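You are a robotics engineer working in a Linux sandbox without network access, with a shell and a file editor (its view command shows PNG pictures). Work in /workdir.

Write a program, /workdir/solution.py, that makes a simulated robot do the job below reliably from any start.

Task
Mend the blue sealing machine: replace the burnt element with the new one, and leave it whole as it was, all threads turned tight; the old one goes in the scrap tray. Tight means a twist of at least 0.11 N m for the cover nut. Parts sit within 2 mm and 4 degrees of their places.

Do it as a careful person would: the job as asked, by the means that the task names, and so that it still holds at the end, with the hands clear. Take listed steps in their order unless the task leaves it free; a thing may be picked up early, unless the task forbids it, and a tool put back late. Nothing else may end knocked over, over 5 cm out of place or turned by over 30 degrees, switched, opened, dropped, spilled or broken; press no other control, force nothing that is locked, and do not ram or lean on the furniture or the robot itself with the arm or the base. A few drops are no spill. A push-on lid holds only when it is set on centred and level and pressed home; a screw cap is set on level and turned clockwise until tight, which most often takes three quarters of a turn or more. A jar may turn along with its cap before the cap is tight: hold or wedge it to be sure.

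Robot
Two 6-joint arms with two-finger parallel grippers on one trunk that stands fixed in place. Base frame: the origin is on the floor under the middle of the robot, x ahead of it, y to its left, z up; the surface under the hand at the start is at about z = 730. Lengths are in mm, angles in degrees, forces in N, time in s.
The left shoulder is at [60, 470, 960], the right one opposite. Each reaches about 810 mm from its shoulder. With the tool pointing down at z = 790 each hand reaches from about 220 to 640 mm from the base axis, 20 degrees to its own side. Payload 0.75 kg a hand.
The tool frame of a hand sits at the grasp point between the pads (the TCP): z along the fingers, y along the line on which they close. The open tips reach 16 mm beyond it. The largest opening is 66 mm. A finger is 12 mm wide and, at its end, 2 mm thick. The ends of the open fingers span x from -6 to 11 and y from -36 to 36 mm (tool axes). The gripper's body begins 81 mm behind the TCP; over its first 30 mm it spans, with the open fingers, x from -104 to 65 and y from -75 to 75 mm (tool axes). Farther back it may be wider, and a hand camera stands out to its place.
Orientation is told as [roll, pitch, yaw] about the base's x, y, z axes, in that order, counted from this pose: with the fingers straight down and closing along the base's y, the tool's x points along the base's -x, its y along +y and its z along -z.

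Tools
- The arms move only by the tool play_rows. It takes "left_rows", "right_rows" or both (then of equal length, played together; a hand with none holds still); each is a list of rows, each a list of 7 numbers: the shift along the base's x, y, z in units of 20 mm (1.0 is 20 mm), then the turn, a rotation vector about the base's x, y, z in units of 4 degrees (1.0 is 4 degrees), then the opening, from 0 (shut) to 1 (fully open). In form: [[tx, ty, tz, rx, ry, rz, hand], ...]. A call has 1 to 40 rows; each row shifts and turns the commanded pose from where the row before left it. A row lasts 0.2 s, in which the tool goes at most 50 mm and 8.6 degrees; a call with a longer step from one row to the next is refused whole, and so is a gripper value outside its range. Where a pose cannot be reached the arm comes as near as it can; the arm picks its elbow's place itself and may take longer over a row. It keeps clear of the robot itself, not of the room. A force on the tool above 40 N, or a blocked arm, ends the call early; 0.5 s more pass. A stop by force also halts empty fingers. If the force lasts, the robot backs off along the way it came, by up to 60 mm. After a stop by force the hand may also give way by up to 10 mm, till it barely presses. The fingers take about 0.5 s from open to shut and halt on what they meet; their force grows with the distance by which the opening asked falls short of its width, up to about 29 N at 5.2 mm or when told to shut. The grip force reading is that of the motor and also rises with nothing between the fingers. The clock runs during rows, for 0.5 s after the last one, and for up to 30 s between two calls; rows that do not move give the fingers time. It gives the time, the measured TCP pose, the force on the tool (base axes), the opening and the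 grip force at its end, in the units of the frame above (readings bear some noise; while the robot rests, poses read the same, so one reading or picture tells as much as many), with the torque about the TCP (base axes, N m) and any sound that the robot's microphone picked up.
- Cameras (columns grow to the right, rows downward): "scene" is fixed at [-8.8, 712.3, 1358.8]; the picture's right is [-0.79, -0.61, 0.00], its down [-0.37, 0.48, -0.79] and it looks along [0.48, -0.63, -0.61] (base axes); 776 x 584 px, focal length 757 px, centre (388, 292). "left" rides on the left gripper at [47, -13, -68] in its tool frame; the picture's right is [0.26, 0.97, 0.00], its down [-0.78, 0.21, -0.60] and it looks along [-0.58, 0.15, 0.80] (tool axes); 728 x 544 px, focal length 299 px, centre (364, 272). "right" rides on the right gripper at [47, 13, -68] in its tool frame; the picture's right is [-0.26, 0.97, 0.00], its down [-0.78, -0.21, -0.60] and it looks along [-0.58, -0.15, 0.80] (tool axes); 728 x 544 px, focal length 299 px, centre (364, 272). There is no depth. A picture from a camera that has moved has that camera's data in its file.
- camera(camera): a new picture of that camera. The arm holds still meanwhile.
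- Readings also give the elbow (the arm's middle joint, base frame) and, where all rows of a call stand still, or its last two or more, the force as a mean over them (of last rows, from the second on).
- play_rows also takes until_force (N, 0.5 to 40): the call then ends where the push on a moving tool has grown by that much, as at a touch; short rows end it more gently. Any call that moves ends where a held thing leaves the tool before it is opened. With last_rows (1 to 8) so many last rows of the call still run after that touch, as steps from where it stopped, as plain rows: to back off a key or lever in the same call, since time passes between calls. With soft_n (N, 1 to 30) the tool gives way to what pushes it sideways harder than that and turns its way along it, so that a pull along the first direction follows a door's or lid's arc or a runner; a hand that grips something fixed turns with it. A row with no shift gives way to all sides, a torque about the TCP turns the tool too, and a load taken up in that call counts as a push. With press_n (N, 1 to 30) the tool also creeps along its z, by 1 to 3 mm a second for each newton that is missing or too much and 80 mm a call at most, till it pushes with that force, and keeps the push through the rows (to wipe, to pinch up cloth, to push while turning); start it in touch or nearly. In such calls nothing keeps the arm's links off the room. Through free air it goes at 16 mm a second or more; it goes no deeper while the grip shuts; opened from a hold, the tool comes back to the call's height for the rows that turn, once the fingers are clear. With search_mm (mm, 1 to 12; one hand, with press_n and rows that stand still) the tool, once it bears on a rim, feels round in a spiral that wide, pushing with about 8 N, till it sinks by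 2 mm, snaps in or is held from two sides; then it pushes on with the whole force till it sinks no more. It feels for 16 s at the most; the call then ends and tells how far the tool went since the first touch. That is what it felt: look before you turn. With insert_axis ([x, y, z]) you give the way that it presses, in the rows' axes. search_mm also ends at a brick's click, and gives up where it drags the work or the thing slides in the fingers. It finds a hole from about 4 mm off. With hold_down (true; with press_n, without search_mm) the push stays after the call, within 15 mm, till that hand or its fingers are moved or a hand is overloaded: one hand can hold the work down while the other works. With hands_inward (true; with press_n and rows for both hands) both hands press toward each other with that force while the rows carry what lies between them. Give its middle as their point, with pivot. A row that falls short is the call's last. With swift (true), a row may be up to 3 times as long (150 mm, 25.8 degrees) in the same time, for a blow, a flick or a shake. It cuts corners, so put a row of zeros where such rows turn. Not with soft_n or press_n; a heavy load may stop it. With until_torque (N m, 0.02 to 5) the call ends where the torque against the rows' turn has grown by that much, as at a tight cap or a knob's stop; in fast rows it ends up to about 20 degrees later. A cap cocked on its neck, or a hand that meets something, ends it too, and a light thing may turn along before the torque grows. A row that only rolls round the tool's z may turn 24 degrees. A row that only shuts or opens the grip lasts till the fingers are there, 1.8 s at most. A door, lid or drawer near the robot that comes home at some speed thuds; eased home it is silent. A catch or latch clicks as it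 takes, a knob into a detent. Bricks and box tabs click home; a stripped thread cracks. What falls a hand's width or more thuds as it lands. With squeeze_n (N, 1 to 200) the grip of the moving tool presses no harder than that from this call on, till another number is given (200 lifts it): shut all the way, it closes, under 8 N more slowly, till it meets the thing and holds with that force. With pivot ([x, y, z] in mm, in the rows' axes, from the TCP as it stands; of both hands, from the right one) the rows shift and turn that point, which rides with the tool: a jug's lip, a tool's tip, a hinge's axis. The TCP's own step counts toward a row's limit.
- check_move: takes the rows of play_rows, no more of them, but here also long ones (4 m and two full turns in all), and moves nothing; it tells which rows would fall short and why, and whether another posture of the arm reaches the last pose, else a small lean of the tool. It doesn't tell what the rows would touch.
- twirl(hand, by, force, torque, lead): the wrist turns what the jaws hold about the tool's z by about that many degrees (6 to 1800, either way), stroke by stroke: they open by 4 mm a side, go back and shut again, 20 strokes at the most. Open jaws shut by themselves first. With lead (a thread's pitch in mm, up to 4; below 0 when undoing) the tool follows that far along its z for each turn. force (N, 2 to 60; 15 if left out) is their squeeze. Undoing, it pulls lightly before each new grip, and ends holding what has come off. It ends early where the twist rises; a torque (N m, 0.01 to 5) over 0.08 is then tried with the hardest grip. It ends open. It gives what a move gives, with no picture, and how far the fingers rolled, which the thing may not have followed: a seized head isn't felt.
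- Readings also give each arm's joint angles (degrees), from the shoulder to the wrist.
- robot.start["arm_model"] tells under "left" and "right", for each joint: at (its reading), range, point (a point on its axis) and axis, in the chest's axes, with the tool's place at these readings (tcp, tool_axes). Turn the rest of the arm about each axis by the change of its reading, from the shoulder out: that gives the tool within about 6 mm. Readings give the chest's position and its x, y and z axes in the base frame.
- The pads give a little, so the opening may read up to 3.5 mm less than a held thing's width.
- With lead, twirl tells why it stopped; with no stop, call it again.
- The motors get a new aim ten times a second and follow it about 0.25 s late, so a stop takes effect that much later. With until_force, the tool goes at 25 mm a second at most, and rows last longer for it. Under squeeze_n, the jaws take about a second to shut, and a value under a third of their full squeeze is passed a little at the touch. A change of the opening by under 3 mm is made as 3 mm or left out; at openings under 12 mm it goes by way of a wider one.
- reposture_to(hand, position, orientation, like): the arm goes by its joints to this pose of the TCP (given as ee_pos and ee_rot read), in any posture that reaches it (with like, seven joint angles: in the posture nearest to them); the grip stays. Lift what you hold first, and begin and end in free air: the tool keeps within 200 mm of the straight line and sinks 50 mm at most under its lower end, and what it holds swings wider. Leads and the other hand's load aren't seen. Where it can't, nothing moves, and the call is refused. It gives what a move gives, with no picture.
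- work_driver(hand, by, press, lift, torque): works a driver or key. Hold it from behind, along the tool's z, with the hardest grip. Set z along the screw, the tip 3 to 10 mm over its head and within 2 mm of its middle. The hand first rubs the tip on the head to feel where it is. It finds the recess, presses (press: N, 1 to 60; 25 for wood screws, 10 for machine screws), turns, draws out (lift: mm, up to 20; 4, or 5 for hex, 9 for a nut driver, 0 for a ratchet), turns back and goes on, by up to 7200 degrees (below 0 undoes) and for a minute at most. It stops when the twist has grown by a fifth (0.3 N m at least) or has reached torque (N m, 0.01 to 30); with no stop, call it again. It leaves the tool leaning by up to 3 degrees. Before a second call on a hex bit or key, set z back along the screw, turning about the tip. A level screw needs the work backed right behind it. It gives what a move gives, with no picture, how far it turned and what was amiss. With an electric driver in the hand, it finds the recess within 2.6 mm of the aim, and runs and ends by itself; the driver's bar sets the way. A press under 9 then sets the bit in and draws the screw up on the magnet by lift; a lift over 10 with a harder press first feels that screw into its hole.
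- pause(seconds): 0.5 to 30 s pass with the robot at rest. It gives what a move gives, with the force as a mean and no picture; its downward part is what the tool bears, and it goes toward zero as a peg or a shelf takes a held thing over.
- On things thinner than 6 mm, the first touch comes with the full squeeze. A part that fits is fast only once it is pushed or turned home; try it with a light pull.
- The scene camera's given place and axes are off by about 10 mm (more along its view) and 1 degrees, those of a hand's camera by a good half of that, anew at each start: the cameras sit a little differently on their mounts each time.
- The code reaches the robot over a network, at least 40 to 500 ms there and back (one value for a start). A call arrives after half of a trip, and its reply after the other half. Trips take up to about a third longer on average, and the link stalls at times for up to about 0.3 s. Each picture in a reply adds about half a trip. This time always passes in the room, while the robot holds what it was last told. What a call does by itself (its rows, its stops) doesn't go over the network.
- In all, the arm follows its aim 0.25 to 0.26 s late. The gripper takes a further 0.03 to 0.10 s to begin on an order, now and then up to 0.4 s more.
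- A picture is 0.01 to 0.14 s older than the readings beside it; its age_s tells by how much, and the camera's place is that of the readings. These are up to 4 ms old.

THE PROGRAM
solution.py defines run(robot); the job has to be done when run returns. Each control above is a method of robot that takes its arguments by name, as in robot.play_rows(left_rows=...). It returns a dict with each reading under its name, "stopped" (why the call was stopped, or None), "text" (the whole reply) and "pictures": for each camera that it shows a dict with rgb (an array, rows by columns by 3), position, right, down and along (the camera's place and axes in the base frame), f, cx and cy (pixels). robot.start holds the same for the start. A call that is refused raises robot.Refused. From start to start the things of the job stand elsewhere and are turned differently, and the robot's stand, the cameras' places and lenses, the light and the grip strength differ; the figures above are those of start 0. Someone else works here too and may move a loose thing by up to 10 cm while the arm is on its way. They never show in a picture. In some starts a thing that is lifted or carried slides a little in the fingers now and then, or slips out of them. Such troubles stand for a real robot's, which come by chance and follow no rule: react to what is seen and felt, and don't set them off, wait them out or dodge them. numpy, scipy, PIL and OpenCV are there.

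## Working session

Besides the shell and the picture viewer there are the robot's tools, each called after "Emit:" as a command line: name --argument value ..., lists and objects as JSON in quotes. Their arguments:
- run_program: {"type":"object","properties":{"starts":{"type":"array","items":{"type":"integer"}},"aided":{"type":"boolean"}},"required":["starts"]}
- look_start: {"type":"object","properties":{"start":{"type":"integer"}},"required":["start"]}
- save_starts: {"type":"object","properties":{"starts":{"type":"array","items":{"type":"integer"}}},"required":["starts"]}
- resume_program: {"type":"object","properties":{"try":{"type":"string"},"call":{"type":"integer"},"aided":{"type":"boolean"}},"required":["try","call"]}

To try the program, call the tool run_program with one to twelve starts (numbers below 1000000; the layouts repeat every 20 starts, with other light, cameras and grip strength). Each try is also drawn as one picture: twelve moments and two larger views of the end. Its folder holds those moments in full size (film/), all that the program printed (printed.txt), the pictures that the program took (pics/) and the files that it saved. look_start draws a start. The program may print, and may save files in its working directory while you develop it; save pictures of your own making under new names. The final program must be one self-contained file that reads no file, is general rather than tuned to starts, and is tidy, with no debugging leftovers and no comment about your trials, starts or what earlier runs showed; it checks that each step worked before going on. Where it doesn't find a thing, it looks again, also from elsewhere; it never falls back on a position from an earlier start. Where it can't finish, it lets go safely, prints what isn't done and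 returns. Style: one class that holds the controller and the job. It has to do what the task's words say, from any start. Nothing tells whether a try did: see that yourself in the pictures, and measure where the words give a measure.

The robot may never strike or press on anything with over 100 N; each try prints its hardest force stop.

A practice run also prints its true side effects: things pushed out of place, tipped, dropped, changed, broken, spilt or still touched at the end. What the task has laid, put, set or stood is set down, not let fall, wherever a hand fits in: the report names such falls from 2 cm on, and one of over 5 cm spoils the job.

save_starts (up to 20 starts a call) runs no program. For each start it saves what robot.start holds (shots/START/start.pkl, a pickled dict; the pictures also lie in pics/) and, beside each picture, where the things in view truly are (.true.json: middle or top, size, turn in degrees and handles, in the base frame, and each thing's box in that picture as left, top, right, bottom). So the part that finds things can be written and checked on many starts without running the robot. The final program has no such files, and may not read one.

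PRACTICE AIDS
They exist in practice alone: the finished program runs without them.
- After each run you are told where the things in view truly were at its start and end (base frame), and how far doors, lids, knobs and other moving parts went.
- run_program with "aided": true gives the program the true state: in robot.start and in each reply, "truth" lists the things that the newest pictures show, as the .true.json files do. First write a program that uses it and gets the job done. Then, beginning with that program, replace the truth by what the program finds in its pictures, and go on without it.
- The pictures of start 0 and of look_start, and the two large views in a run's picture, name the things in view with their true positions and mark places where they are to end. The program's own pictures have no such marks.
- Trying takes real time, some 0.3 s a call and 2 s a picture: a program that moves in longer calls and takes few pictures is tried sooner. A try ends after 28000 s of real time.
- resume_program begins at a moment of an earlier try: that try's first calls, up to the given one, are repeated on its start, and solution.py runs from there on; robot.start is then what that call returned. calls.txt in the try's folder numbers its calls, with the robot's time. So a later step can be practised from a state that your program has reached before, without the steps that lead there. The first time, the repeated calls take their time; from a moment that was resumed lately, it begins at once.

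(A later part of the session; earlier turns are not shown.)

Emit:
run_program --starts '[200,201,202,203,204,205,206,207,208,209,210,211]'

```text
start 200: the program ran to its end; ended at 1324 s after 699 calls; force stops 0; side effects: none; picture: runs/056_start200/film.png
truly, at the start (base frame, mm): new element middle [265.0, 300.0, 756.0], turned -90.0 degrees; non-stick cover middle [380.0, 190.0, 803.0], turned -90.0 degrees; terminal cap middle [380.0, 278.0, 815.0], turned -90.0 degrees; terminal cap middle [380.0, 102.0, 815.0], turned -90.0 degrees; cover nut middle [352.0, 232.0, 807.0], turned -90.0 degrees; cover nut middle [408.0, 148.0, 807.0], turned -90.0 degrees; burnt element middle [380.0, 190.0, 805.0], turned -90.0 degrees; scrap tray top [260.0, 20.0, 744.0], turned -90.0 degrees; sealing machine arm middle [380.0, -63.0, 843.0], turned to 178.0 degrees (shut 0.0, open 178.0); scrap tray middle [260.0, 20.0, 751.0], turned -90.0 degrees; blue sealing machine middle [376.0, 190.0, 794.0], turned -90.0 degrees; sealer repair work board middle [305.0, 170.0, 742.0], turned -90.0 degrees; sealer repair leaflet middle [647.0, 193.0, 863.0], turned -79.0 degrees
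truly, at the end (base frame, mm): new element middle [380.0, 191.0, 805.0], turned 90.0 degrees; non-stick cover middle [381.0, 191.0, 803.0], turned -90.0 degrees; terminal cap middle [380.0, 279.0, 815.0], turned -90.0 degrees; terminal cap middle [380.0, 103.0, 815.0], turned -90.0 degrees; cover nut middle [352.0, 233.0, 807.0], turned 107.0 degrees; cover nut middle [408.0, 149.0, 807.0], turned 126.0 degrees; burnt element middle [262.0, 19.0, 746.0], turned -89.0 degrees; blue sealing machine middle [375.0, 191.0, 794.0], turned -90.0 degrees; sealer repair work board middle [305.0, 170.0, 742.0], turned -90.0 degrees; sealing machine arm middle [379.0, -62.0, 843.0], turned to 178.0 degrees (shut 0.0, open 178.0); scrap tray middle [260.0, 20.0, 751.0], turned -90.0 degrees; sealer repair leaflet middle [647.0, 193.0, 863.0], turned -79.0 degrees
truly, parts that move: sealing machine arm turns from 0 (shut) to 178 (open) degrees: 178 at the start, 178 to 178 on the way, 178 at the end; kitchen scale tare button slides from 0 (shut) to 2 (open) mm: -0 at the start, -0 to -0 on the way, -0 at the end
The sealer is mended.

start 201: the program ran to its end; ended at 1532 s after 727 calls; force stops 0; side effects: none; picture: runs/056_start201/film.png
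truly, at the start (base frame, mm): new element middle [265.0, 350.0, 756.0], turned -90.0 degrees; non-stick cover middle [380.0, 240.0, 803.0], turned -90.0 degrees; terminal cap middle [380.0, 328.0, 815.0], turned -90.0 degrees; terminal cap middle [380.0, 152.0, 815.0], turned -90.0 degrees; cover nut middle [352.0, 282.0, 807.0], turned -90.0 degrees; cover nut middle [408.0, 198.0, 807.0], turned -90.0 degrees; burnt element middle [380.0, 240.0, 805.0], turned -90.0 degrees; scrap tray top [260.0, 70.0, 744.0], turned -90.0 degrees; sealing machine arm middle [380.0, -12.0, 843.0], turned to 178.0 degrees (shut 0.0, open 178.0); scrap tray middle [260.0, 70.0, 751.0], turned -90.0 degrees; sealer repair work board middle [305.0, 220.0, 742.0], turned -90.0 degrees; blue sealing machine middle [376.0, 240.0, 794.0], turned -90.0 degrees; sealer repair leaflet middle [628.0, 285.0, 863.0], turned -96.0 degrees
truly, at the end (base frame, mm): new element middle [378.0, 242.0, 805.0], turned -90.0 degrees; non-stick cover middle [379.0, 242.0, 803.0], turned -90.0 degrees; terminal cap middle [378.0, 330.0, 815.0], turned -90.0 degrees; terminal cap middle [379.0, 154.0, 815.0], turned -89.0 degrees; cover nut middle [350.0, 283.0, 807.0], turned 116.0 degrees; cover nut middle [407.0, 200.0, 807.0], turned 65.0 degrees; burnt element middle [262.0, 70.0, 746.0], turned -89.0 degrees; scrap tray top [260.0, 70.0, 744.0], turned -90.0 degrees; blue sealing machine middle [374.0, 242.0, 794.0], turned -90.0 degrees; sealer repair work board middle [305.0, 220.0, 742.0], turned -90.0 degrees; sealing machine arm middle [381.0, -11.0, 843.0], turned to 178.0 degrees (shut 0.0, open 178.0); scrap tray middle [260.0, 70.0, 751.0], turned -90.0 degrees; sealer repair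 leaflet middle [628.0, 285.0, 863.0], turned -96.0 degrees
truly, parts that move: sealing machine arm turns from 0 (shut) to 178 (open) degrees: 178 at the start, 178 to 178 on the way, 178 at the end; kitchen scale tare button slides from 0 (shut) to 2 (open) mm: -0 at the start, -0 to -0 on the way, -0 at the end
The sealer is mended.

start 202: the program ran to its end; ended at 1373 s after 715 calls; force stops 0; side effects: none; picture: runs/056_start202/film.png
truly, at the start (base frame, mm): new element middle [265.0, 300.0, 756.0], turned -90.0 degrees; non-stick cover middle [380.0, 190.0, 803.0], turned -90.0 degrees; terminal cap middle [380.0, 278.0, 815.0], turned -90.0 degrees; terminal cap middle [380.0, 102.0, 815.0], turned -90.0 degrees; cover nut middle [352.0, 232.0, 807.0], turned -90.0 degrees; cover nut middle [408.0, 148.0, 807.0], turned -90.0 degrees; burnt element middle [380.0, 190.0, 805.0], turned -90.0 degrees; scrap tray top [260.0, 20.0, 744.0], turned -90.0 degrees; sealing machine arm middle [380.0, -63.0, 843.0], turned to 178.0 degrees (shut 0.0, open 178.0); scrap tray middle [260.0, 20.0, 751.0], turned -90.0 degrees; blue sealing machine middle [376.0, 190.0, 794.0], turned -90.0 degrees; sealer repair work board middle [305.0, 170.0, 742.0], turned -90.0 degrees; sealer repair leaflet middle [630.0, 110.0, 863.0], turned -87.0 degrees
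truly, at the end (base frame, mm): new element middle [378.0, 193.0, 805.0], turned -89.0 degrees; non-stick cover middle [377.0, 193.0, 803.0], turned -89.0 degrees; terminal cap middle [377.0, 280.0, 815.0], turned -91.0 degrees; terminal cap middle [379.0, 104.0, 815.0], turned -90.0 degrees; cover nut middle [349.0, 234.0, 807.0], turned 113.0 degrees; cover nut middle [406.0, 151.0, 807.0], turned 68.0 degrees; burnt element middle [263.0, 19.0, 746.0], turned -90.0 degrees; scrap tray top [260.0, 20.0, 744.0], turned -90.0 degrees; blue sealing machine middle [373.0, 192.0, 794.0], turned -89.0 degrees; sealer repair work board middle [305.0, 170.0, 742.0], turned -90.0 degrees; sealing machine arm middle [381.0, -60.0, 843.0], turned to 178.0 degrees (shut 0.0, open 178.0); scrap tray middle [260.0, 20.0, 751.0], turned -90.0 degrees; sealer repair leaflet middle [630.0, 110.0, 863.0], turned -87.0 degrees
truly, parts that move: sealing machine arm turns from 0 (shut) to 178 (open) degrees: 178 at the start, 178 to 178 on the way, 178 at the end; kitchen scale tare button slides from 0 (shut) to 2 (open) mm: -0 at the start, -0 to -0 on the way, -0 at the end
The sealer is mended.

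start 203: the program ran to its end; ended at 1570 s after 778 calls; force stops 0; side effects: none; picture: runs/056_start203/film.png
truly, at the start (base frame, mm): new element middle [265.0, 300.0, 756.0], turned -90.0 degrees; non-stick cover middle [380.0, 190.0, 803.0], turned -90.0 degrees; terminal cap middle [380.0, 278.0, 815.0], turned -90.0 degrees; terminal cap middle [380.0, 102.0, 815.0], turned -90.0 degrees; cover nut middle [352.0, 232.0, 807.0], turned -90.0 degrees; cover nut middle [408.0, 148.0, 807.0], turned -90.0 degrees; burnt element middle [380.0, 190.0, 805.0], turned -90.0 degrees; scrap tray top [260.0, 20.0, 744.0], turned -90.0 degrees; blue sealing machine middle [376.0, 190.0, 794.0], turned -90.0 degrees; sealer repair work board middle [305.0, 170.0, 742.0], turned -90.0 degrees; sealer repair leaflet middle [643.0, 234.0, 863.0], turned -84.0 degrees; scrap tray middle [260.0, 20.0, 751.0], turned -90.0 degrees
truly, at the end (base frame, mm): new element middle [400.0, 205.0, 799.0], turned -92.0 degrees; non-stick cover middle [382.0, 205.0, 806.0], turned -93.0 degrees; terminal cap middle [471.0, 279.0, 748.0], turned -90.0 degrees; terminal cap middle [379.0, 118.0, 815.0], turned -68.0 degrees; cover nut middle [356.0, 249.0, 813.0], turned -67.0 degrees; cover nut middle [305.0, 185.0, 748.0], turned 133.0 degrees; burnt element middle [262.0, 17.0, 746.0], turned -90.0 degrees; blue sealing machine middle [378.0, 206.0, 794.0], turned -92.0 degrees; sealer repair work board middle [305.0, 170.0, 742.0], turned -90.0 degrees; sealer repair leaflet middle [643.0, 234.0, 863.0], turned -84.0 degrees; sealing machine arm middle [373.0, -47.0, 843.0], turned to 178.0 degrees (shut 0.0, open 178.0); scrap tray middle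 [260.0, 20.0, 751.0], turned -90.0 degrees
truly, parts that move: sealing machine arm turns from 0 (shut) to 178 (open) degrees: 178 at the start, 178 to 178 on the way, 178 at the end; kitchen scale tare button slides from 0 (shut) to 2 (open) mm: -0 at the start, -0 to -0 on the way, -0 at the end
mishap t=754 call 429 fit cap 2 something is in the way
mishap t=1036 call 574 tighten nut 1 the sealer was not found
mishap t=1142 call 614 tighten nut 1 the sealer was not found
mishap t=1251 call 656 tighten nut 1 the sealer was not found
mishap t=1355 call 696 tighten nut 1 the sealer was not found
mishap t=1461 call 736 tighten nut 1 the sealer was not found
mishap t=1567 call 776 tighten nut 1 the sealer was not found
Stopped because the sealer was not found. Not done: tighten nut 1; tighten nut 2; inspect sealer

start 204: the program ran to its end; ended at 1799 s after 1028 calls; force stops 0; side effects: none; picture: runs/056_start204/film.png
truly, at the start (base frame, mm): new element middle [265.0, 250.0, 756.0], turned -90.0 degrees; non-stick cover middle [380.0, 140.0, 803.0], turned -90.0 degrees; terminal cap middle [380.0, 228.0, 815.0], turned -90.0 degrees; terminal cap middle [380.0, 52.0, 815.0], turned -90.0 degrees; cover nut middle [352.0, 182.0, 807.0], turned -90.0 degrees; cover nut middle [408.0, 98.0, 807.0], turned -90.0 degrees; burnt element middle [380.0, 140.0, 805.0], turned -90.0 degrees; scrap tray top [260.0, -30.0, 744.0], turned -90.0 degrees; sealing machine arm middle [380.0, -113.0, 843.0], turned to 178.0 degrees (shut 0.0, open 178.0); scrap tray middle [260.0, -30.0, 751.0], turned -90.0 degrees; blue sealing machine middle [376.0, 140.0, 794.0], turned -90.0 degrees; sealer repair work board middle [305.0, 120.0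, 742.0], turned -90.0 degrees; sealer repair leaflet middle [615.0, 116.0, 863.0], turned -92.0 degrees
truly, at the end (base frame, mm): new element middle [393.0, 139.0, 805.0], turned -82.0 degrees; non-stick cover middle [369.0, 378.0, 746.0], turned -90.0 degrees; terminal cap middle [381.0, 227.0, 815.0], turned -88.0 degrees; terminal cap middle [381.0, 51.0, 815.0], turned -91.0 degrees; cover nut middle [307.0, 173.0, 748.0], turned 148.0 degrees; cover nut middle [306.0, 226.0, 748.0], turned 106.0 degrees; burnt element middle [263.0, -32.0, 746.0], turned -90.0 degrees; blue sealing machine middle [376.0, 139.0, 794.0], turned -90.0 degrees; sealer repair work board middle [305.0, 120.0, 742.0], turned -90.0 degrees; sealer repair leaflet middle [615.0, 116.0, 863.0], turned -92.0 degrees; sealing machine arm middle [381.0, -113.0, 843.0], turned to 178.0 degrees (shut 0.0, open 178.0); scrap tray middle [260.0, -30.0, 751.0], turned -90.0 degrees
truly, parts that move: sealing machine arm turns from 0 (shut) to 178 (open) degrees: 178 at the start, 178 to 178 on the way, 178 at the end; kitchen scale tare button slides from 0 (shut) to 2 (open) mm: -0 at the start, -0 to -0 on the way, -0 at the end
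mishap t=1014 call 576 fit cover the cover does not go on
mishap t=1199 call 684 fit cover the cover does not go on
mishap t=1395 call 798 fit cover the cover does not go on
mishap t=1583 call 908 fit cover the cover does not go on
mishap t=1592 call 911 recover a move was stopped in row 23 (left hand): the held thing left the tool; the commanded pose
mishap t=1780 call 1019 fit cover the cover does not go on
Stopped because the cover does not go on. Not done: fit cover; tighten nut 1; tighten nut 2; inspect sealer

start 205: the program ran to its end; ended at 1504 s after 742 calls; force stops 0; side effects: none; picture: runs/056_start205/film.png
truly, at the start (base frame, mm): new element middle [265.0, 300.0, 756.0], turned -90.0 degrees; non-stick cover middle [380.0, 190.0, 803.0], turned -90.0 degrees; terminal cap middle [380.0, 278.0, 815.0], turned -90.0 degrees; terminal cap middle [380.0, 102.0, 815.0], turned -90.0 degrees; cover nut middle [352.0, 232.0, 807.0], turned -90.0 degrees; cover nut middle [408.0, 148.0, 807.0], turned -90.0 degrees; burnt element middle [380.0, 190.0, 805.0], turned -90.0 degrees; scrap tray top [260.0, 20.0, 744.0], turned -90.0 degrees; sealing machine arm middle [380.0, -63.0, 843.0], turned to 178.0 degrees (shut 0.0, open 178.0); scrap tray middle [260.0, 20.0, 751.0], turned -90.0 degrees; blue sealing machine middle [376.0, 190.0, 794.0], turned -90.0 degrees; sealer repair work board middle [305.0, 170.0, 742.0], turned -90.0 degrees; sealer repair leaflet middle [636.0, 186.0, 863.0], turned -82.0 degrees
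truly, at the end (base frame, mm): new element middle [379.0, 193.0, 805.0], turned -90.0 degrees; non-stick cover middle [380.0, 193.0, 803.0], turned -90.0 degrees; terminal cap middle [379.0, 280.0, 815.0], turned -90.0 degrees; terminal cap middle [379.0, 104.0, 815.0], turned -75.0 degrees; cover nut middle [351.0, 234.0, 807.0], turned 114.0 degrees; cover nut middle [407.0, 150.0, 807.0], turned 108.0 degrees; burnt element middle [261.0, 18.0, 746.0], turned -90.0 degrees; blue sealing machine middle [374.0, 192.0, 794.0], turned -90.0 degrees; sealer repair work board middle [305.0, 170.0, 742.0], turned -90.0 degrees; sealing machine arm middle [380.0, -60.0, 843.0], turned to 178.0 degrees (shut 0.0, open 178.0); scrap tray middle [261.0, 20.0, 751.0], turned -90.0 degrees; sealer repair leaflet middle [636.0, 186.0, 863.0], turned -82.0 degrees
truly, parts that move: sealing machine arm turns from 0 (shut) to 178 (open) degrees: 178 at the start, 178 to 178 on the way, 178 at the end; kitchen scale tare button slides from 0 (shut) to 2 (open) mm: -0 at the start, -0 to -0 on the way, -0 at the end
mishap t=904 call 452 fit cover a move was stopped in row 7 (left hand): the held thing left the tool; the commanded pose 
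The sealer is mended.

start 206: the program ran to its end; ended at 1359 s after 710 calls; force stops 0; side effects: none; picture: runs/056_start206/film.png
truly, at the start (base frame, mm): new element middle [265.0, 300.0, 756.0], turned -90.0 degrees; non-stick cover middle [380.0, 190.0, 803.0], turned -90.0 degrees; terminal cap middle [380.0, 278.0, 815.0], turned -90.0 degrees; terminal cap middle [380.0, 102.0, 815.0], turned -90.0 degrees; cover nut middle [352.0, 232.0, 807.0], turned -90.0 degrees; cover nut middle [408.0, 148.0, 807.0], turned -90.0 degrees; burnt element middle [380.0, 190.0, 805.0], turned -90.0 degrees; scrap tray top [260.0, 20.0, 744.0], turned -90.0 degrees; blue sealing machine middle [376.0, 190.0, 794.0], turned -90.0 degrees; sealer repair leaflet middle [625.0, 255.0, 863.0], turned -91.0 degrees; sealer repair work board middle [305.0, 170.0, 742.0], turned -90.0 degrees
truly, at the end (base frame, mm): new element middle [379.0, 192.0, 805.0], turned -90.0 degrees; non-stick cover middle [380.0, 192.0, 803.0], turned -90.0 degrees; terminal cap middle [379.0, 279.0, 815.0], turned -90.0 degrees; terminal cap middle [379.0, 103.0, 815.0], turned -90.0 degrees; cover nut middle [351.0, 233.0, 807.0], turned 116.0 degrees; cover nut middle [407.0, 149.0, 807.0], turned 101.0 degrees; burnt element middle [260.0, 20.0, 746.0], turned -89.0 degrees; scrap tray top [260.0, 20.0, 744.0], turned -90.0 degrees; blue sealing machine middle [375.0, 191.0, 794.0], turned -90.0 degrees; sealer repair work board middle [305.0, 170.0, 742.0], turned -90.0 degrees; sealing machine arm middle [380.0, -61.0, 843.0], turned to 178.0 degrees (shut 0.0, open 178.0); scrap tray middle [260.0, 20.0, 751.0], turned -90.0 degrees; sealer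 repair leaflet middle [625.0, 255.0, 863.0], turned -91.0 degrees
truly, parts that move: sealing machine arm turns from 0 (shut) to 178 (open) degrees: 178 at the start, 178 to 178 on the way, 178 at the end; kitchen scale tare button slides from 0 (shut) to 2 (open) mm: -0 at the start, -0 to -0 on the way, -0 at the end
The sealer is mended.

start 207: the program ran to its end; ended at 1403 s after 740 calls; force stops 0; side effects: none; picture: runs/056_start207/film.png
truly, at the start (base frame, mm): new element middle [315.0, -50.0, 756.0], turned -90.0 degrees; non-stick cover middle [430.0, -160.0, 803.0], turned -90.0 degrees; terminal cap middle [430.0, -72.0, 815.0], turned -90.0 degrees; terminal cap middle [430.0, -248.0, 815.0], turned -90.0 degrees; cover nut middle [402.0, -118.0, 807.0], turned -90.0 degrees; cover nut middle [458.0, -202.0, 807.0], turned -90.0 degrees; burnt element middle [430.0, -160.0, 805.0], turned -90.0 degrees; scrap tray top [310.0, -330.0, 744.0], turned -90.0 degrees; sealing machine arm middle [430.0, -412.0, 843.0], turned to 178.0 degrees (shut 0.0, open 178.0); blue sealing machine middle [426.0, -160.0, 794.0], turned -90.0 degrees; scrap tray middle [310.0, -330.0, 751.0], turned -90.0 degrees; sealer repair work board middle [355.0, -180.0, 742.0], turned -90.0 degrees; sealer repair leaflet middle [673.0, -128.0, 863.0], turned -95.0 degrees
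truly, at the end (base frame, mm): new element middle [426.0, -162.0, 805.0], turned -88.0 degrees; non-stick cover middle [427.0, -162.0, 803.0], turned -89.0 degrees; terminal cap middle [423.0, -73.0, 815.0], turned -89.0 degrees; terminal cap middle [429.0, -249.0, 815.0], turned -89.0 degrees; cover nut middle [397.0, -120.0, 807.0], turned 52.0 degrees; cover nut middle [455.0, -202.0, 807.0], turned 99.0 degrees; burnt element middle [312.0, -329.0, 746.0], turned -90.0 degrees; scrap tray top [310.0, -330.0, 744.0], turned -90.0 degrees; blue sealing machine middle [422.0, -161.0, 794.0], turned -88.0 degrees; sealer repair work board middle [355.0, -180.0, 742.0], turned -90.0 degrees; sealing machine arm middle [434.0, -414.0, 843.0], turned to 178.0 degrees (shut 0.0, open 178.0); scrap tray middle [310.0, -330.0, 751.0], turned -90.0 degrees; sealer repair leaflet middle [673.0, -128.0, 863.0], turned -95.0 degrees; kitchen scale tare button middle [514.0, 445.0, 779.0], slid to -0.0 (shut 0.0, open 2.0); kitchen scale middle [600.0, 500.0, 769.0], turned -90.0 degrees
truly, parts that move: sealing machine arm turns from 0 (shut) to 178 (open) degrees: 178 at the start, 178 to 178 on the way, 178 at the end; kitchen scale tare button slides from 0 (shut) to 2 (open) mm: -0 at the start, -0 to -0 on the way, -0 at the end
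The sealer is mended.

start 208: the program ran to its end; ended at 1487 s after 748 calls; force stops 0; side effects: none; picture: runs/056_start208/film.png
truly, at the start (base frame, mm): new element middle [315.0, -50.0, 756.0], turned -90.0 degrees; non-stick cover middle [430.0, -160.0, 803.0], turned -90.0 degrees; terminal cap middle [430.0, -72.0, 815.0], turned -90.0 degrees; terminal cap middle [430.0, -248.0, 815.0], turned -90.0 degrees; cover nut middle [402.0, -118.0, 807.0], turned -90.0 degrees; cover nut middle [458.0, -202.0, 807.0], turned -90.0 degrees; burnt element middle [430.0, -160.0, 805.0], turned -90.0 degrees; scrap tray top [310.0, -330.0, 744.0], turned -90.0 degrees; sealing machine arm middle [430.0, -412.0, 843.0], turned to 178.0 degrees (shut 0.0, open 178.0); blue sealing machine middle [426.0, -160.0, 794.0], turned -90.0 degrees; sealer repair work board middle [355.0, -180.0, 742.0], turned -90.0 degrees; scrap tray middle [310.0, -330.0, 751.0], turned -90.0 degrees; sealer repair leaflet middle [691.0, -180.0, 863.0], turned -99.0 degrees
truly, at the end (base frame, mm): new element middle [428.0, -161.0, 805.0], turned -88.0 degrees; non-stick cover middle [427.0, -162.0, 803.0], turned -89.0 degrees; terminal cap middle [425.0, -74.0, 815.0], turned -87.0 degrees; terminal cap middle [430.0, -250.0, 815.0], turned -88.0 degrees; cover nut middle [398.0, -121.0, 807.0], turned 110.0 degrees; cover nut middle [456.0, -203.0, 807.0], turned 50.0 degrees; burnt element middle [311.0, -327.0, 746.0], turned -90.0 degrees; scrap tray top [310.0, -330.0, 744.0], turned -90.0 degrees; blue sealing machine middle [423.0, -162.0, 794.0], turned -88.0 degrees; sealer repair work board middle [355.0, -180.0, 742.0], turned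 -90.0 degrees; sealing machine arm middle [434.0, -414.0, 843.0], turned to 178.0 degrees (shut 0.0, open 178.0); scrap tray middle [310.0, -330.0, 751.0], turned -90.0 degrees; sealer repair leaflet middle [691.0, -180.0, 863.0], turned -99.0 degrees; marker pen middle [510.0, 630.0, 769.0], turned -172.0 degrees; kitchen scale middle [600.0, 500.0, 769.0], turned -90.0 degrees
truly, parts that move: sealing machine arm turns from 0 (shut) to 178 (open) degrees: 178 at the start, 178 to 178 on the way, 178 at the end; kitchen scale tare button slides from 0 (shut) to 2 (open) mm: -0 at the start, -0 to -0 on the way, -0 at the end
mishap t=544 call 275 park cover a move was stopped in row 27 (right hand): the held thing left the tool; the commanded pos
The sealer is mended.

start 209: the program ran to its end; ended at 1352 s after 706 calls; force stops 0; side effects: none; picture: runs/056_start209/film.png
truly, at the start (base frame, mm): new element middle [265.0, 300.0, 756.0], turned -90.0 degrees; non-stick cover middle [380.0, 190.0, 803.0], turned -90.0 degrees; terminal cap middle [380.0, 278.0, 815.0], turned -90.0 degrees; terminal cap middle [380.0, 102.0, 815.0], turned -90.0 degrees; cover nut middle [352.0, 232.0, 807.0], turned -90.0 degrees; cover nut middle [408.0, 148.0, 807.0], turned -90.0 degrees; burnt element middle [380.0, 190.0, 805.0], turned -90.0 degrees; scrap tray top [260.0, 20.0, 744.0], turned -90.0 degrees; sealing machine arm middle [380.0, -63.0, 843.0], turned to 178.0 degrees (shut 0.0, open 178.0); scrap tray middle [260.0, 20.0, 751.0], turned -90.0 degrees; blue sealing machine middle [376.0, 190.0, 794.0], turned -90.0 degrees; sealer repair work board middle [305.0, 170.0, 742.0], turned -90.0 degrees; sealer repair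 leaflet middle [613.0, 214.0, 863.0], turned -92.0 degrees
truly, at the end (base frame, mm): new element middle [378.0, 191.0, 805.0], turned -90.0 degrees; non-stick cover middle [379.0, 191.0, 803.0], turned -90.0 degrees; terminal cap middle [378.0, 279.0, 815.0], turned -90.0 degrees; terminal cap middle [379.0, 103.0, 815.0], turned -92.0 degrees; cover nut middle [350.0, 233.0, 807.0], turned 117.0 degrees; cover nut middle [407.0, 149.0, 807.0], turned 102.0 degrees; burnt element middle [262.0, 17.0, 746.0], turned -90.0 degrees; scrap tray top [260.0, 20.0, 744.0], turned -90.0 degrees; blue sealing machine middle [374.0, 191.0, 794.0], turned -90.0 degrees; sealer repair work board middle [305.0, 170.0, 742.0], turned -90.0 degrees; sealing machine arm middle [380.0, -61.0, 843.0], turned to 178.0 degrees (shut 0.0, open 178.0); sealer repair leaflet middle [613.0, 214.0, 863.0], turned -92.0 degrees; scrap tray middle [260.0, 20.0, 751.0], turned -90.0 degrees
truly, parts that move: sealing machine arm turns from 0 (shut) to 178 (open) degrees: 178 at the start, 178 to 178 on the way, 178 at the end; kitchen scale tare button slides from 0 (shut) to 2 (open) mm: -0 at the start, -0 to -0 on the way, -0 at the end
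The sealer is mended.

start 210: the program ran to its end; ended at 1727 s after 785 calls; force stops 0; side effects: none; picture: runs/056_start210/film.png
truly, at the start (base frame, mm): new element middle [315.0, -50.0, 756.0], turned -90.0 degrees; non-stick cover middle [430.0, -160.0, 803.0], turned -90.0 degrees; terminal cap middle [430.0, -72.0, 815.0], turned -90.0 degrees; terminal cap middle [430.0, -248.0, 815.0], turned -90.0 degrees; cover nut middle [402.0, -118.0, 807.0], turned -90.0 degrees; cover nut middle [458.0, -202.0, 807.0], turned -90.0 degrees; burnt element middle [430.0, -160.0, 805.0], turned -90.0 degrees; scrap tray top [310.0, -330.0, 744.0], turned -90.0 degrees; blue sealing machine middle [426.0, -160.0, 794.0], turned -90.0 degrees; sealing machine arm middle [430.0, -412.0, 843.0], turned to 178.0 degrees (shut 0.0, open 178.0); sealer repair work board middle [355.0, -180.0, 742.0], turned -90.0 degrees; scrap tray middle [310.0, -330.0, 751.0], turned -90.0 degrees
truly, at the end (base frame, mm): new element middle [425.0, -162.0, 805.0], turned -88.0 degrees; non-stick cover middle [426.0, -161.0, 803.0], turned -88.0 degrees; terminal cap middle [422.0, -74.0, 815.0], turned -87.0 degrees; terminal cap middle [429.0, -250.0, 815.0], turned -87.0 degrees; cover nut middle [396.0, -121.0, 807.0], turned 87.0 degrees; cover nut middle [455.0, -202.0, 807.0], turned 92.0 degrees; burnt element middle [310.0, -328.0, 746.0], turned -91.0 degrees; scrap tray top [309.0, -330.0, 744.0], turned -90.0 degrees; blue sealing machine middle [421.0, -162.0, 794.0], turned -88.0 degrees; sealer repair work board middle [355.0, -180.0, 742.0], turned -90.0 degrees; sealing machine arm middle [436.0, -414.0, 843.0], turned to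 178.0 degrees (shut 0.0, open 178.0); scrap tray middle [309.0, -330.0, 751.0], turned -90.0 degrees; sealer repair leaflet middle [695.0, -189.0, 863.0], turned -98.0 degrees; marker pen middle [510.0, 630.0, 769.0], turned -172.0 degrees; kitchen scale middle [600.0, 500.0, 769.0], turned -90.0 degrees
truly, parts that move: sealing machine arm turns from 0 (shut) to 178 (open) degrees: 178 at the start, 178 to 178 on the way, 178 at the end; kitchen scale tare button slides from 0 (shut) to 2 (open) mm: -0 at the start, -0 to -0 on the way, -0 at the end
The sealer is mended.

start 211: the program ran to its end; ended at 1314 s after 708 calls; force stops 0; side effects: none; picture: runs/056_start211/film.png
truly, at the start (base frame, mm): new element middle [265.0, 300.0, 756.0], turned -90.0 degrees; non-stick cover middle [380.0, 190.0, 803.0], turned -90.0 degrees; terminal cap middle [380.0, 278.0, 815.0], turned -90.0 degrees; terminal cap middle [380.0, 102.0, 815.0], turned -90.0 degrees; cover nut middle [352.0, 232.0, 807.0], turned -90.0 degrees; cover nut middle [408.0, 148.0, 807.0], turned -90.0 degrees; burnt element middle [380.0, 190.0, 805.0], turned -90.0 degrees; scrap tray top [260.0, 20.0, 744.0], turned -90.0 degrees; sealing machine arm middle [380.0, -63.0, 843.0], turned to 178.0 degrees (shut 0.0, open 178.0); scrap tray middle [260.0, 20.0, 751.0], turned -90.0 degrees; blue sealing machine middle [376.0, 190.0, 794.0], turned -90.0 degrees; sealer repair work board middle [305.0, 170.0, 742.0], turned -90.0 degrees; sealer repair leaflet middle [629.0, 224.0, 863.0], turned -86.0 degrees
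truly, at the end (base frame, mm): new element middle [378.0, 193.0, 805.0], turned -90.0 degrees; non-stick cover middle [379.0, 192.0, 803.0], turned -90.0 degrees; terminal cap middle [378.0, 280.0, 815.0], turned -89.0 degrees; terminal cap middle [379.0, 104.0, 815.0], turned -91.0 degrees; cover nut middle [350.0, 234.0, 807.0], turned 116.0 degrees; cover nut middle [406.0, 150.0, 807.0], turned 105.0 degrees; burnt element middle [260.0, 19.0, 746.0], turned -90.0 degrees; scrap tray top [261.0, 20.0, 744.0], turned -90.0 degrees; blue sealing machine middle [374.0, 192.0, 794.0], turned -90.0 degrees; sealer repair work board middle [305.0, 170.0, 742.0], turned -90.0 degrees; sealing machine arm middle [380.0, -60.0, 843.0], turned to 178.0 degrees (shut 0.0, open 178.0); scrap tray middle [261.0, 20.0, 751.0], turned -90.0 degrees; sealer repair leaflet middle [629.0, 224.0, 863.0], turned -86.0 degrees
truly, parts that move: sealing machine arm turns from 0 (shut) to 178 (open) degrees: 178 at the start, 178 to 178 on the way, 178 at the end; kitchen scale tare button slides from 0 (shut) to 2 (open) mm: -0 at the start, -0 to -0 on the way, -0 at the end
The sealer is mended.
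```

```bash
cd /workdir; wc -l dev/*.py; python3 dev/summ.py 056 | head -150
```

```text
    15 dev/ba.py
    39 dev/ba1.py
    21 dev/base0.py
     9 dev/crop.py
   151 dev/debug.py
    63 dev/fingerfit.py
   936 dev/job.py
    23 dev/kin.py
    37 dev/lk.py
     4 dev/m0.py
    18 dev/m1.py
     3 dev/m2.py
    27 dev/m3.py
    23 dev/m4.py
    38 dev/m5.py
    22 dev/m6.py
    41 dev/m7.py
    24 dev/m8.py
     4 dev/mfinal.py
   153 dev/model.py
     9 dev/mont.py
    21 dev/summ.py
    65 dev/tools.py
   365 dev/vis.py
    27 dev/zoom.py
  2138 total
start200 pnut1:105/u/8r0.2>6.6 pnut2:106/u/8r-0.1>5.9 pcov:22 pcap1:27 pcap2:27 sold:29 fnew:25 fcap1:25 fcap2:27 fcov:26 tnut1:116/wwTss/7r6.2>1.0 tnut2:129/wwTss/7r5.7>0.2 isea:7
start201 pnut1:102/u/8r0.6>6.1 pnut2:113/u/9r-0.0>5.5 pcov:23 pcap1:27 pcap2:27 sold:32 fnew:24 fcap1:26 fcap2:28 fcov:30 tnut1:125/wwTss/7r6.4>1.4 tnut2:135/wwwTss/7r5.8>0.5 isea:7
start202 pnut1:109/u/8r0.3>6.3 pnut2:122/u/9r-0.1>5.8 pcov:24 pcap1:27 pcap2:23 sold:32 fnew:23 fcap1:23 fcap2:29 fcov:30 tnut1:122/wwTss/7r6.3>1.2 tnut2:116/wwTss/7r5.6>0.5 isea:7
start203 pnut1:105/u/8r0.6>6.6 pnut2:124/u/9r-0.1>5.4 pcov:23 pcap1:28 pcap2:25 sold:29 fnew:27 fcap1:25 !something is in the way fcap2:53 fcov:31/F21 STOP(the held thing left th) !the sealer was not found !the sealer was not found !the sealer was not found !the sealer was not found !the sealer was not found !the sealer was not found
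start204 pnut1:106/u/8r0.6>6.6 pnut2:119/u/8r0.1>6.3 pcov:25 pcap1:24 pcap2:26 sold:28 fnew:27/F20 fcap1:26 fcap2:65/F22 !the cover does not go on !the cover does not go on !the cover does not go on !the cover does not go on STOP(the held thing left th) !a move was stopped in row 23 !the cover does not go on
start205 pnut1:106/u/8r0.3>6.4 pnut2:118/u/8r-0.2>6.0 pcov:25 pcap1:27 pcap2:26 sold:28 fnew:25 fcap1:26 fcap2:27 STOP(the held thing left th) !a move was stopped in row 7  fcov:50 tnut1:123/wwTss/7r6.1>1.1 tnut2:126/wwTss/7r5.7>0.3 isea:7
start206 pnut1:107/u/8r0.8>6.6 pnut2:113/u/8r-0.1>5.8 pcov:25 pcap1:26 pcap2:25 sold:29 fnew:25 fcap1:24 fcap2:25 fcov:28 tnut1:112/wwTss/7r6.4>1.2 tnut2:136/wwTss/7r5.9>0.5 isea:7
start207 pnut1:113/u/8r-0.3>6.3 pnut2:120/u/8r-0.1>6.0 pcov:26 pcap1:25 pcap2:25 sold:32 fnew:25 fcap1:27 fcap2:23 fcov:28 tnut1:134/wwTss/7r5.9>1.3 tnut2:127/wwTss/7r6.0>0.5 isea:7
start208 pnut1:119/u/8r0.3>6.0 pnut2:111/u/8r-0.1>6.2 STOP(the held thing left th) !a move was stopped in row 27 pcov:43 pcap1:27 pcap2:26 sold:31 fnew:25 fcap1:24 fcap2:25 fcov:30 tnut1:126/wwTss/7r6.3>0.3 tnut2:126/wwwTss/7r5.9>0.4 isea:7
start209 pnut1:103/u/8r0.9>7.3 pnut2:115/u/8r0.1>5.9 pcov:24 pcap1:26 pcap2:28 sold:32 fnew:26 fcap1:24 fcap2:31 fcov:25 tnut1:113/wwTss/7r6.7>1.7 tnut2:120/wwTss/7r6.1>0.9 isea:7
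start210 pnut1:141/u/8r0.1>6.4 pnut2:108/u/8r-0.1>5.9 pcov:27 pcap1:26 pcap2:26 sold:31 fnew:25 fcap1:28 fcap2:25 fcov:29 tnut1:161/wwTss/7r5.5>-0.0 tnut2:123/wwTss/7r5.6>-0.2 isea:7
start211 pnut1:104/u/8r0.8>6.8 pnut2:127/u/9r-0.1>5.5 pcov:24 pcap1:25 pcap2:23 sold:27 fnew:23 fcap1:23 fcap2:26 fcov:28 tnut1:110/wwTss/7r6.5>1.4 tnut2:127/wwwTss/7r6.1>0.8 isea:7
```

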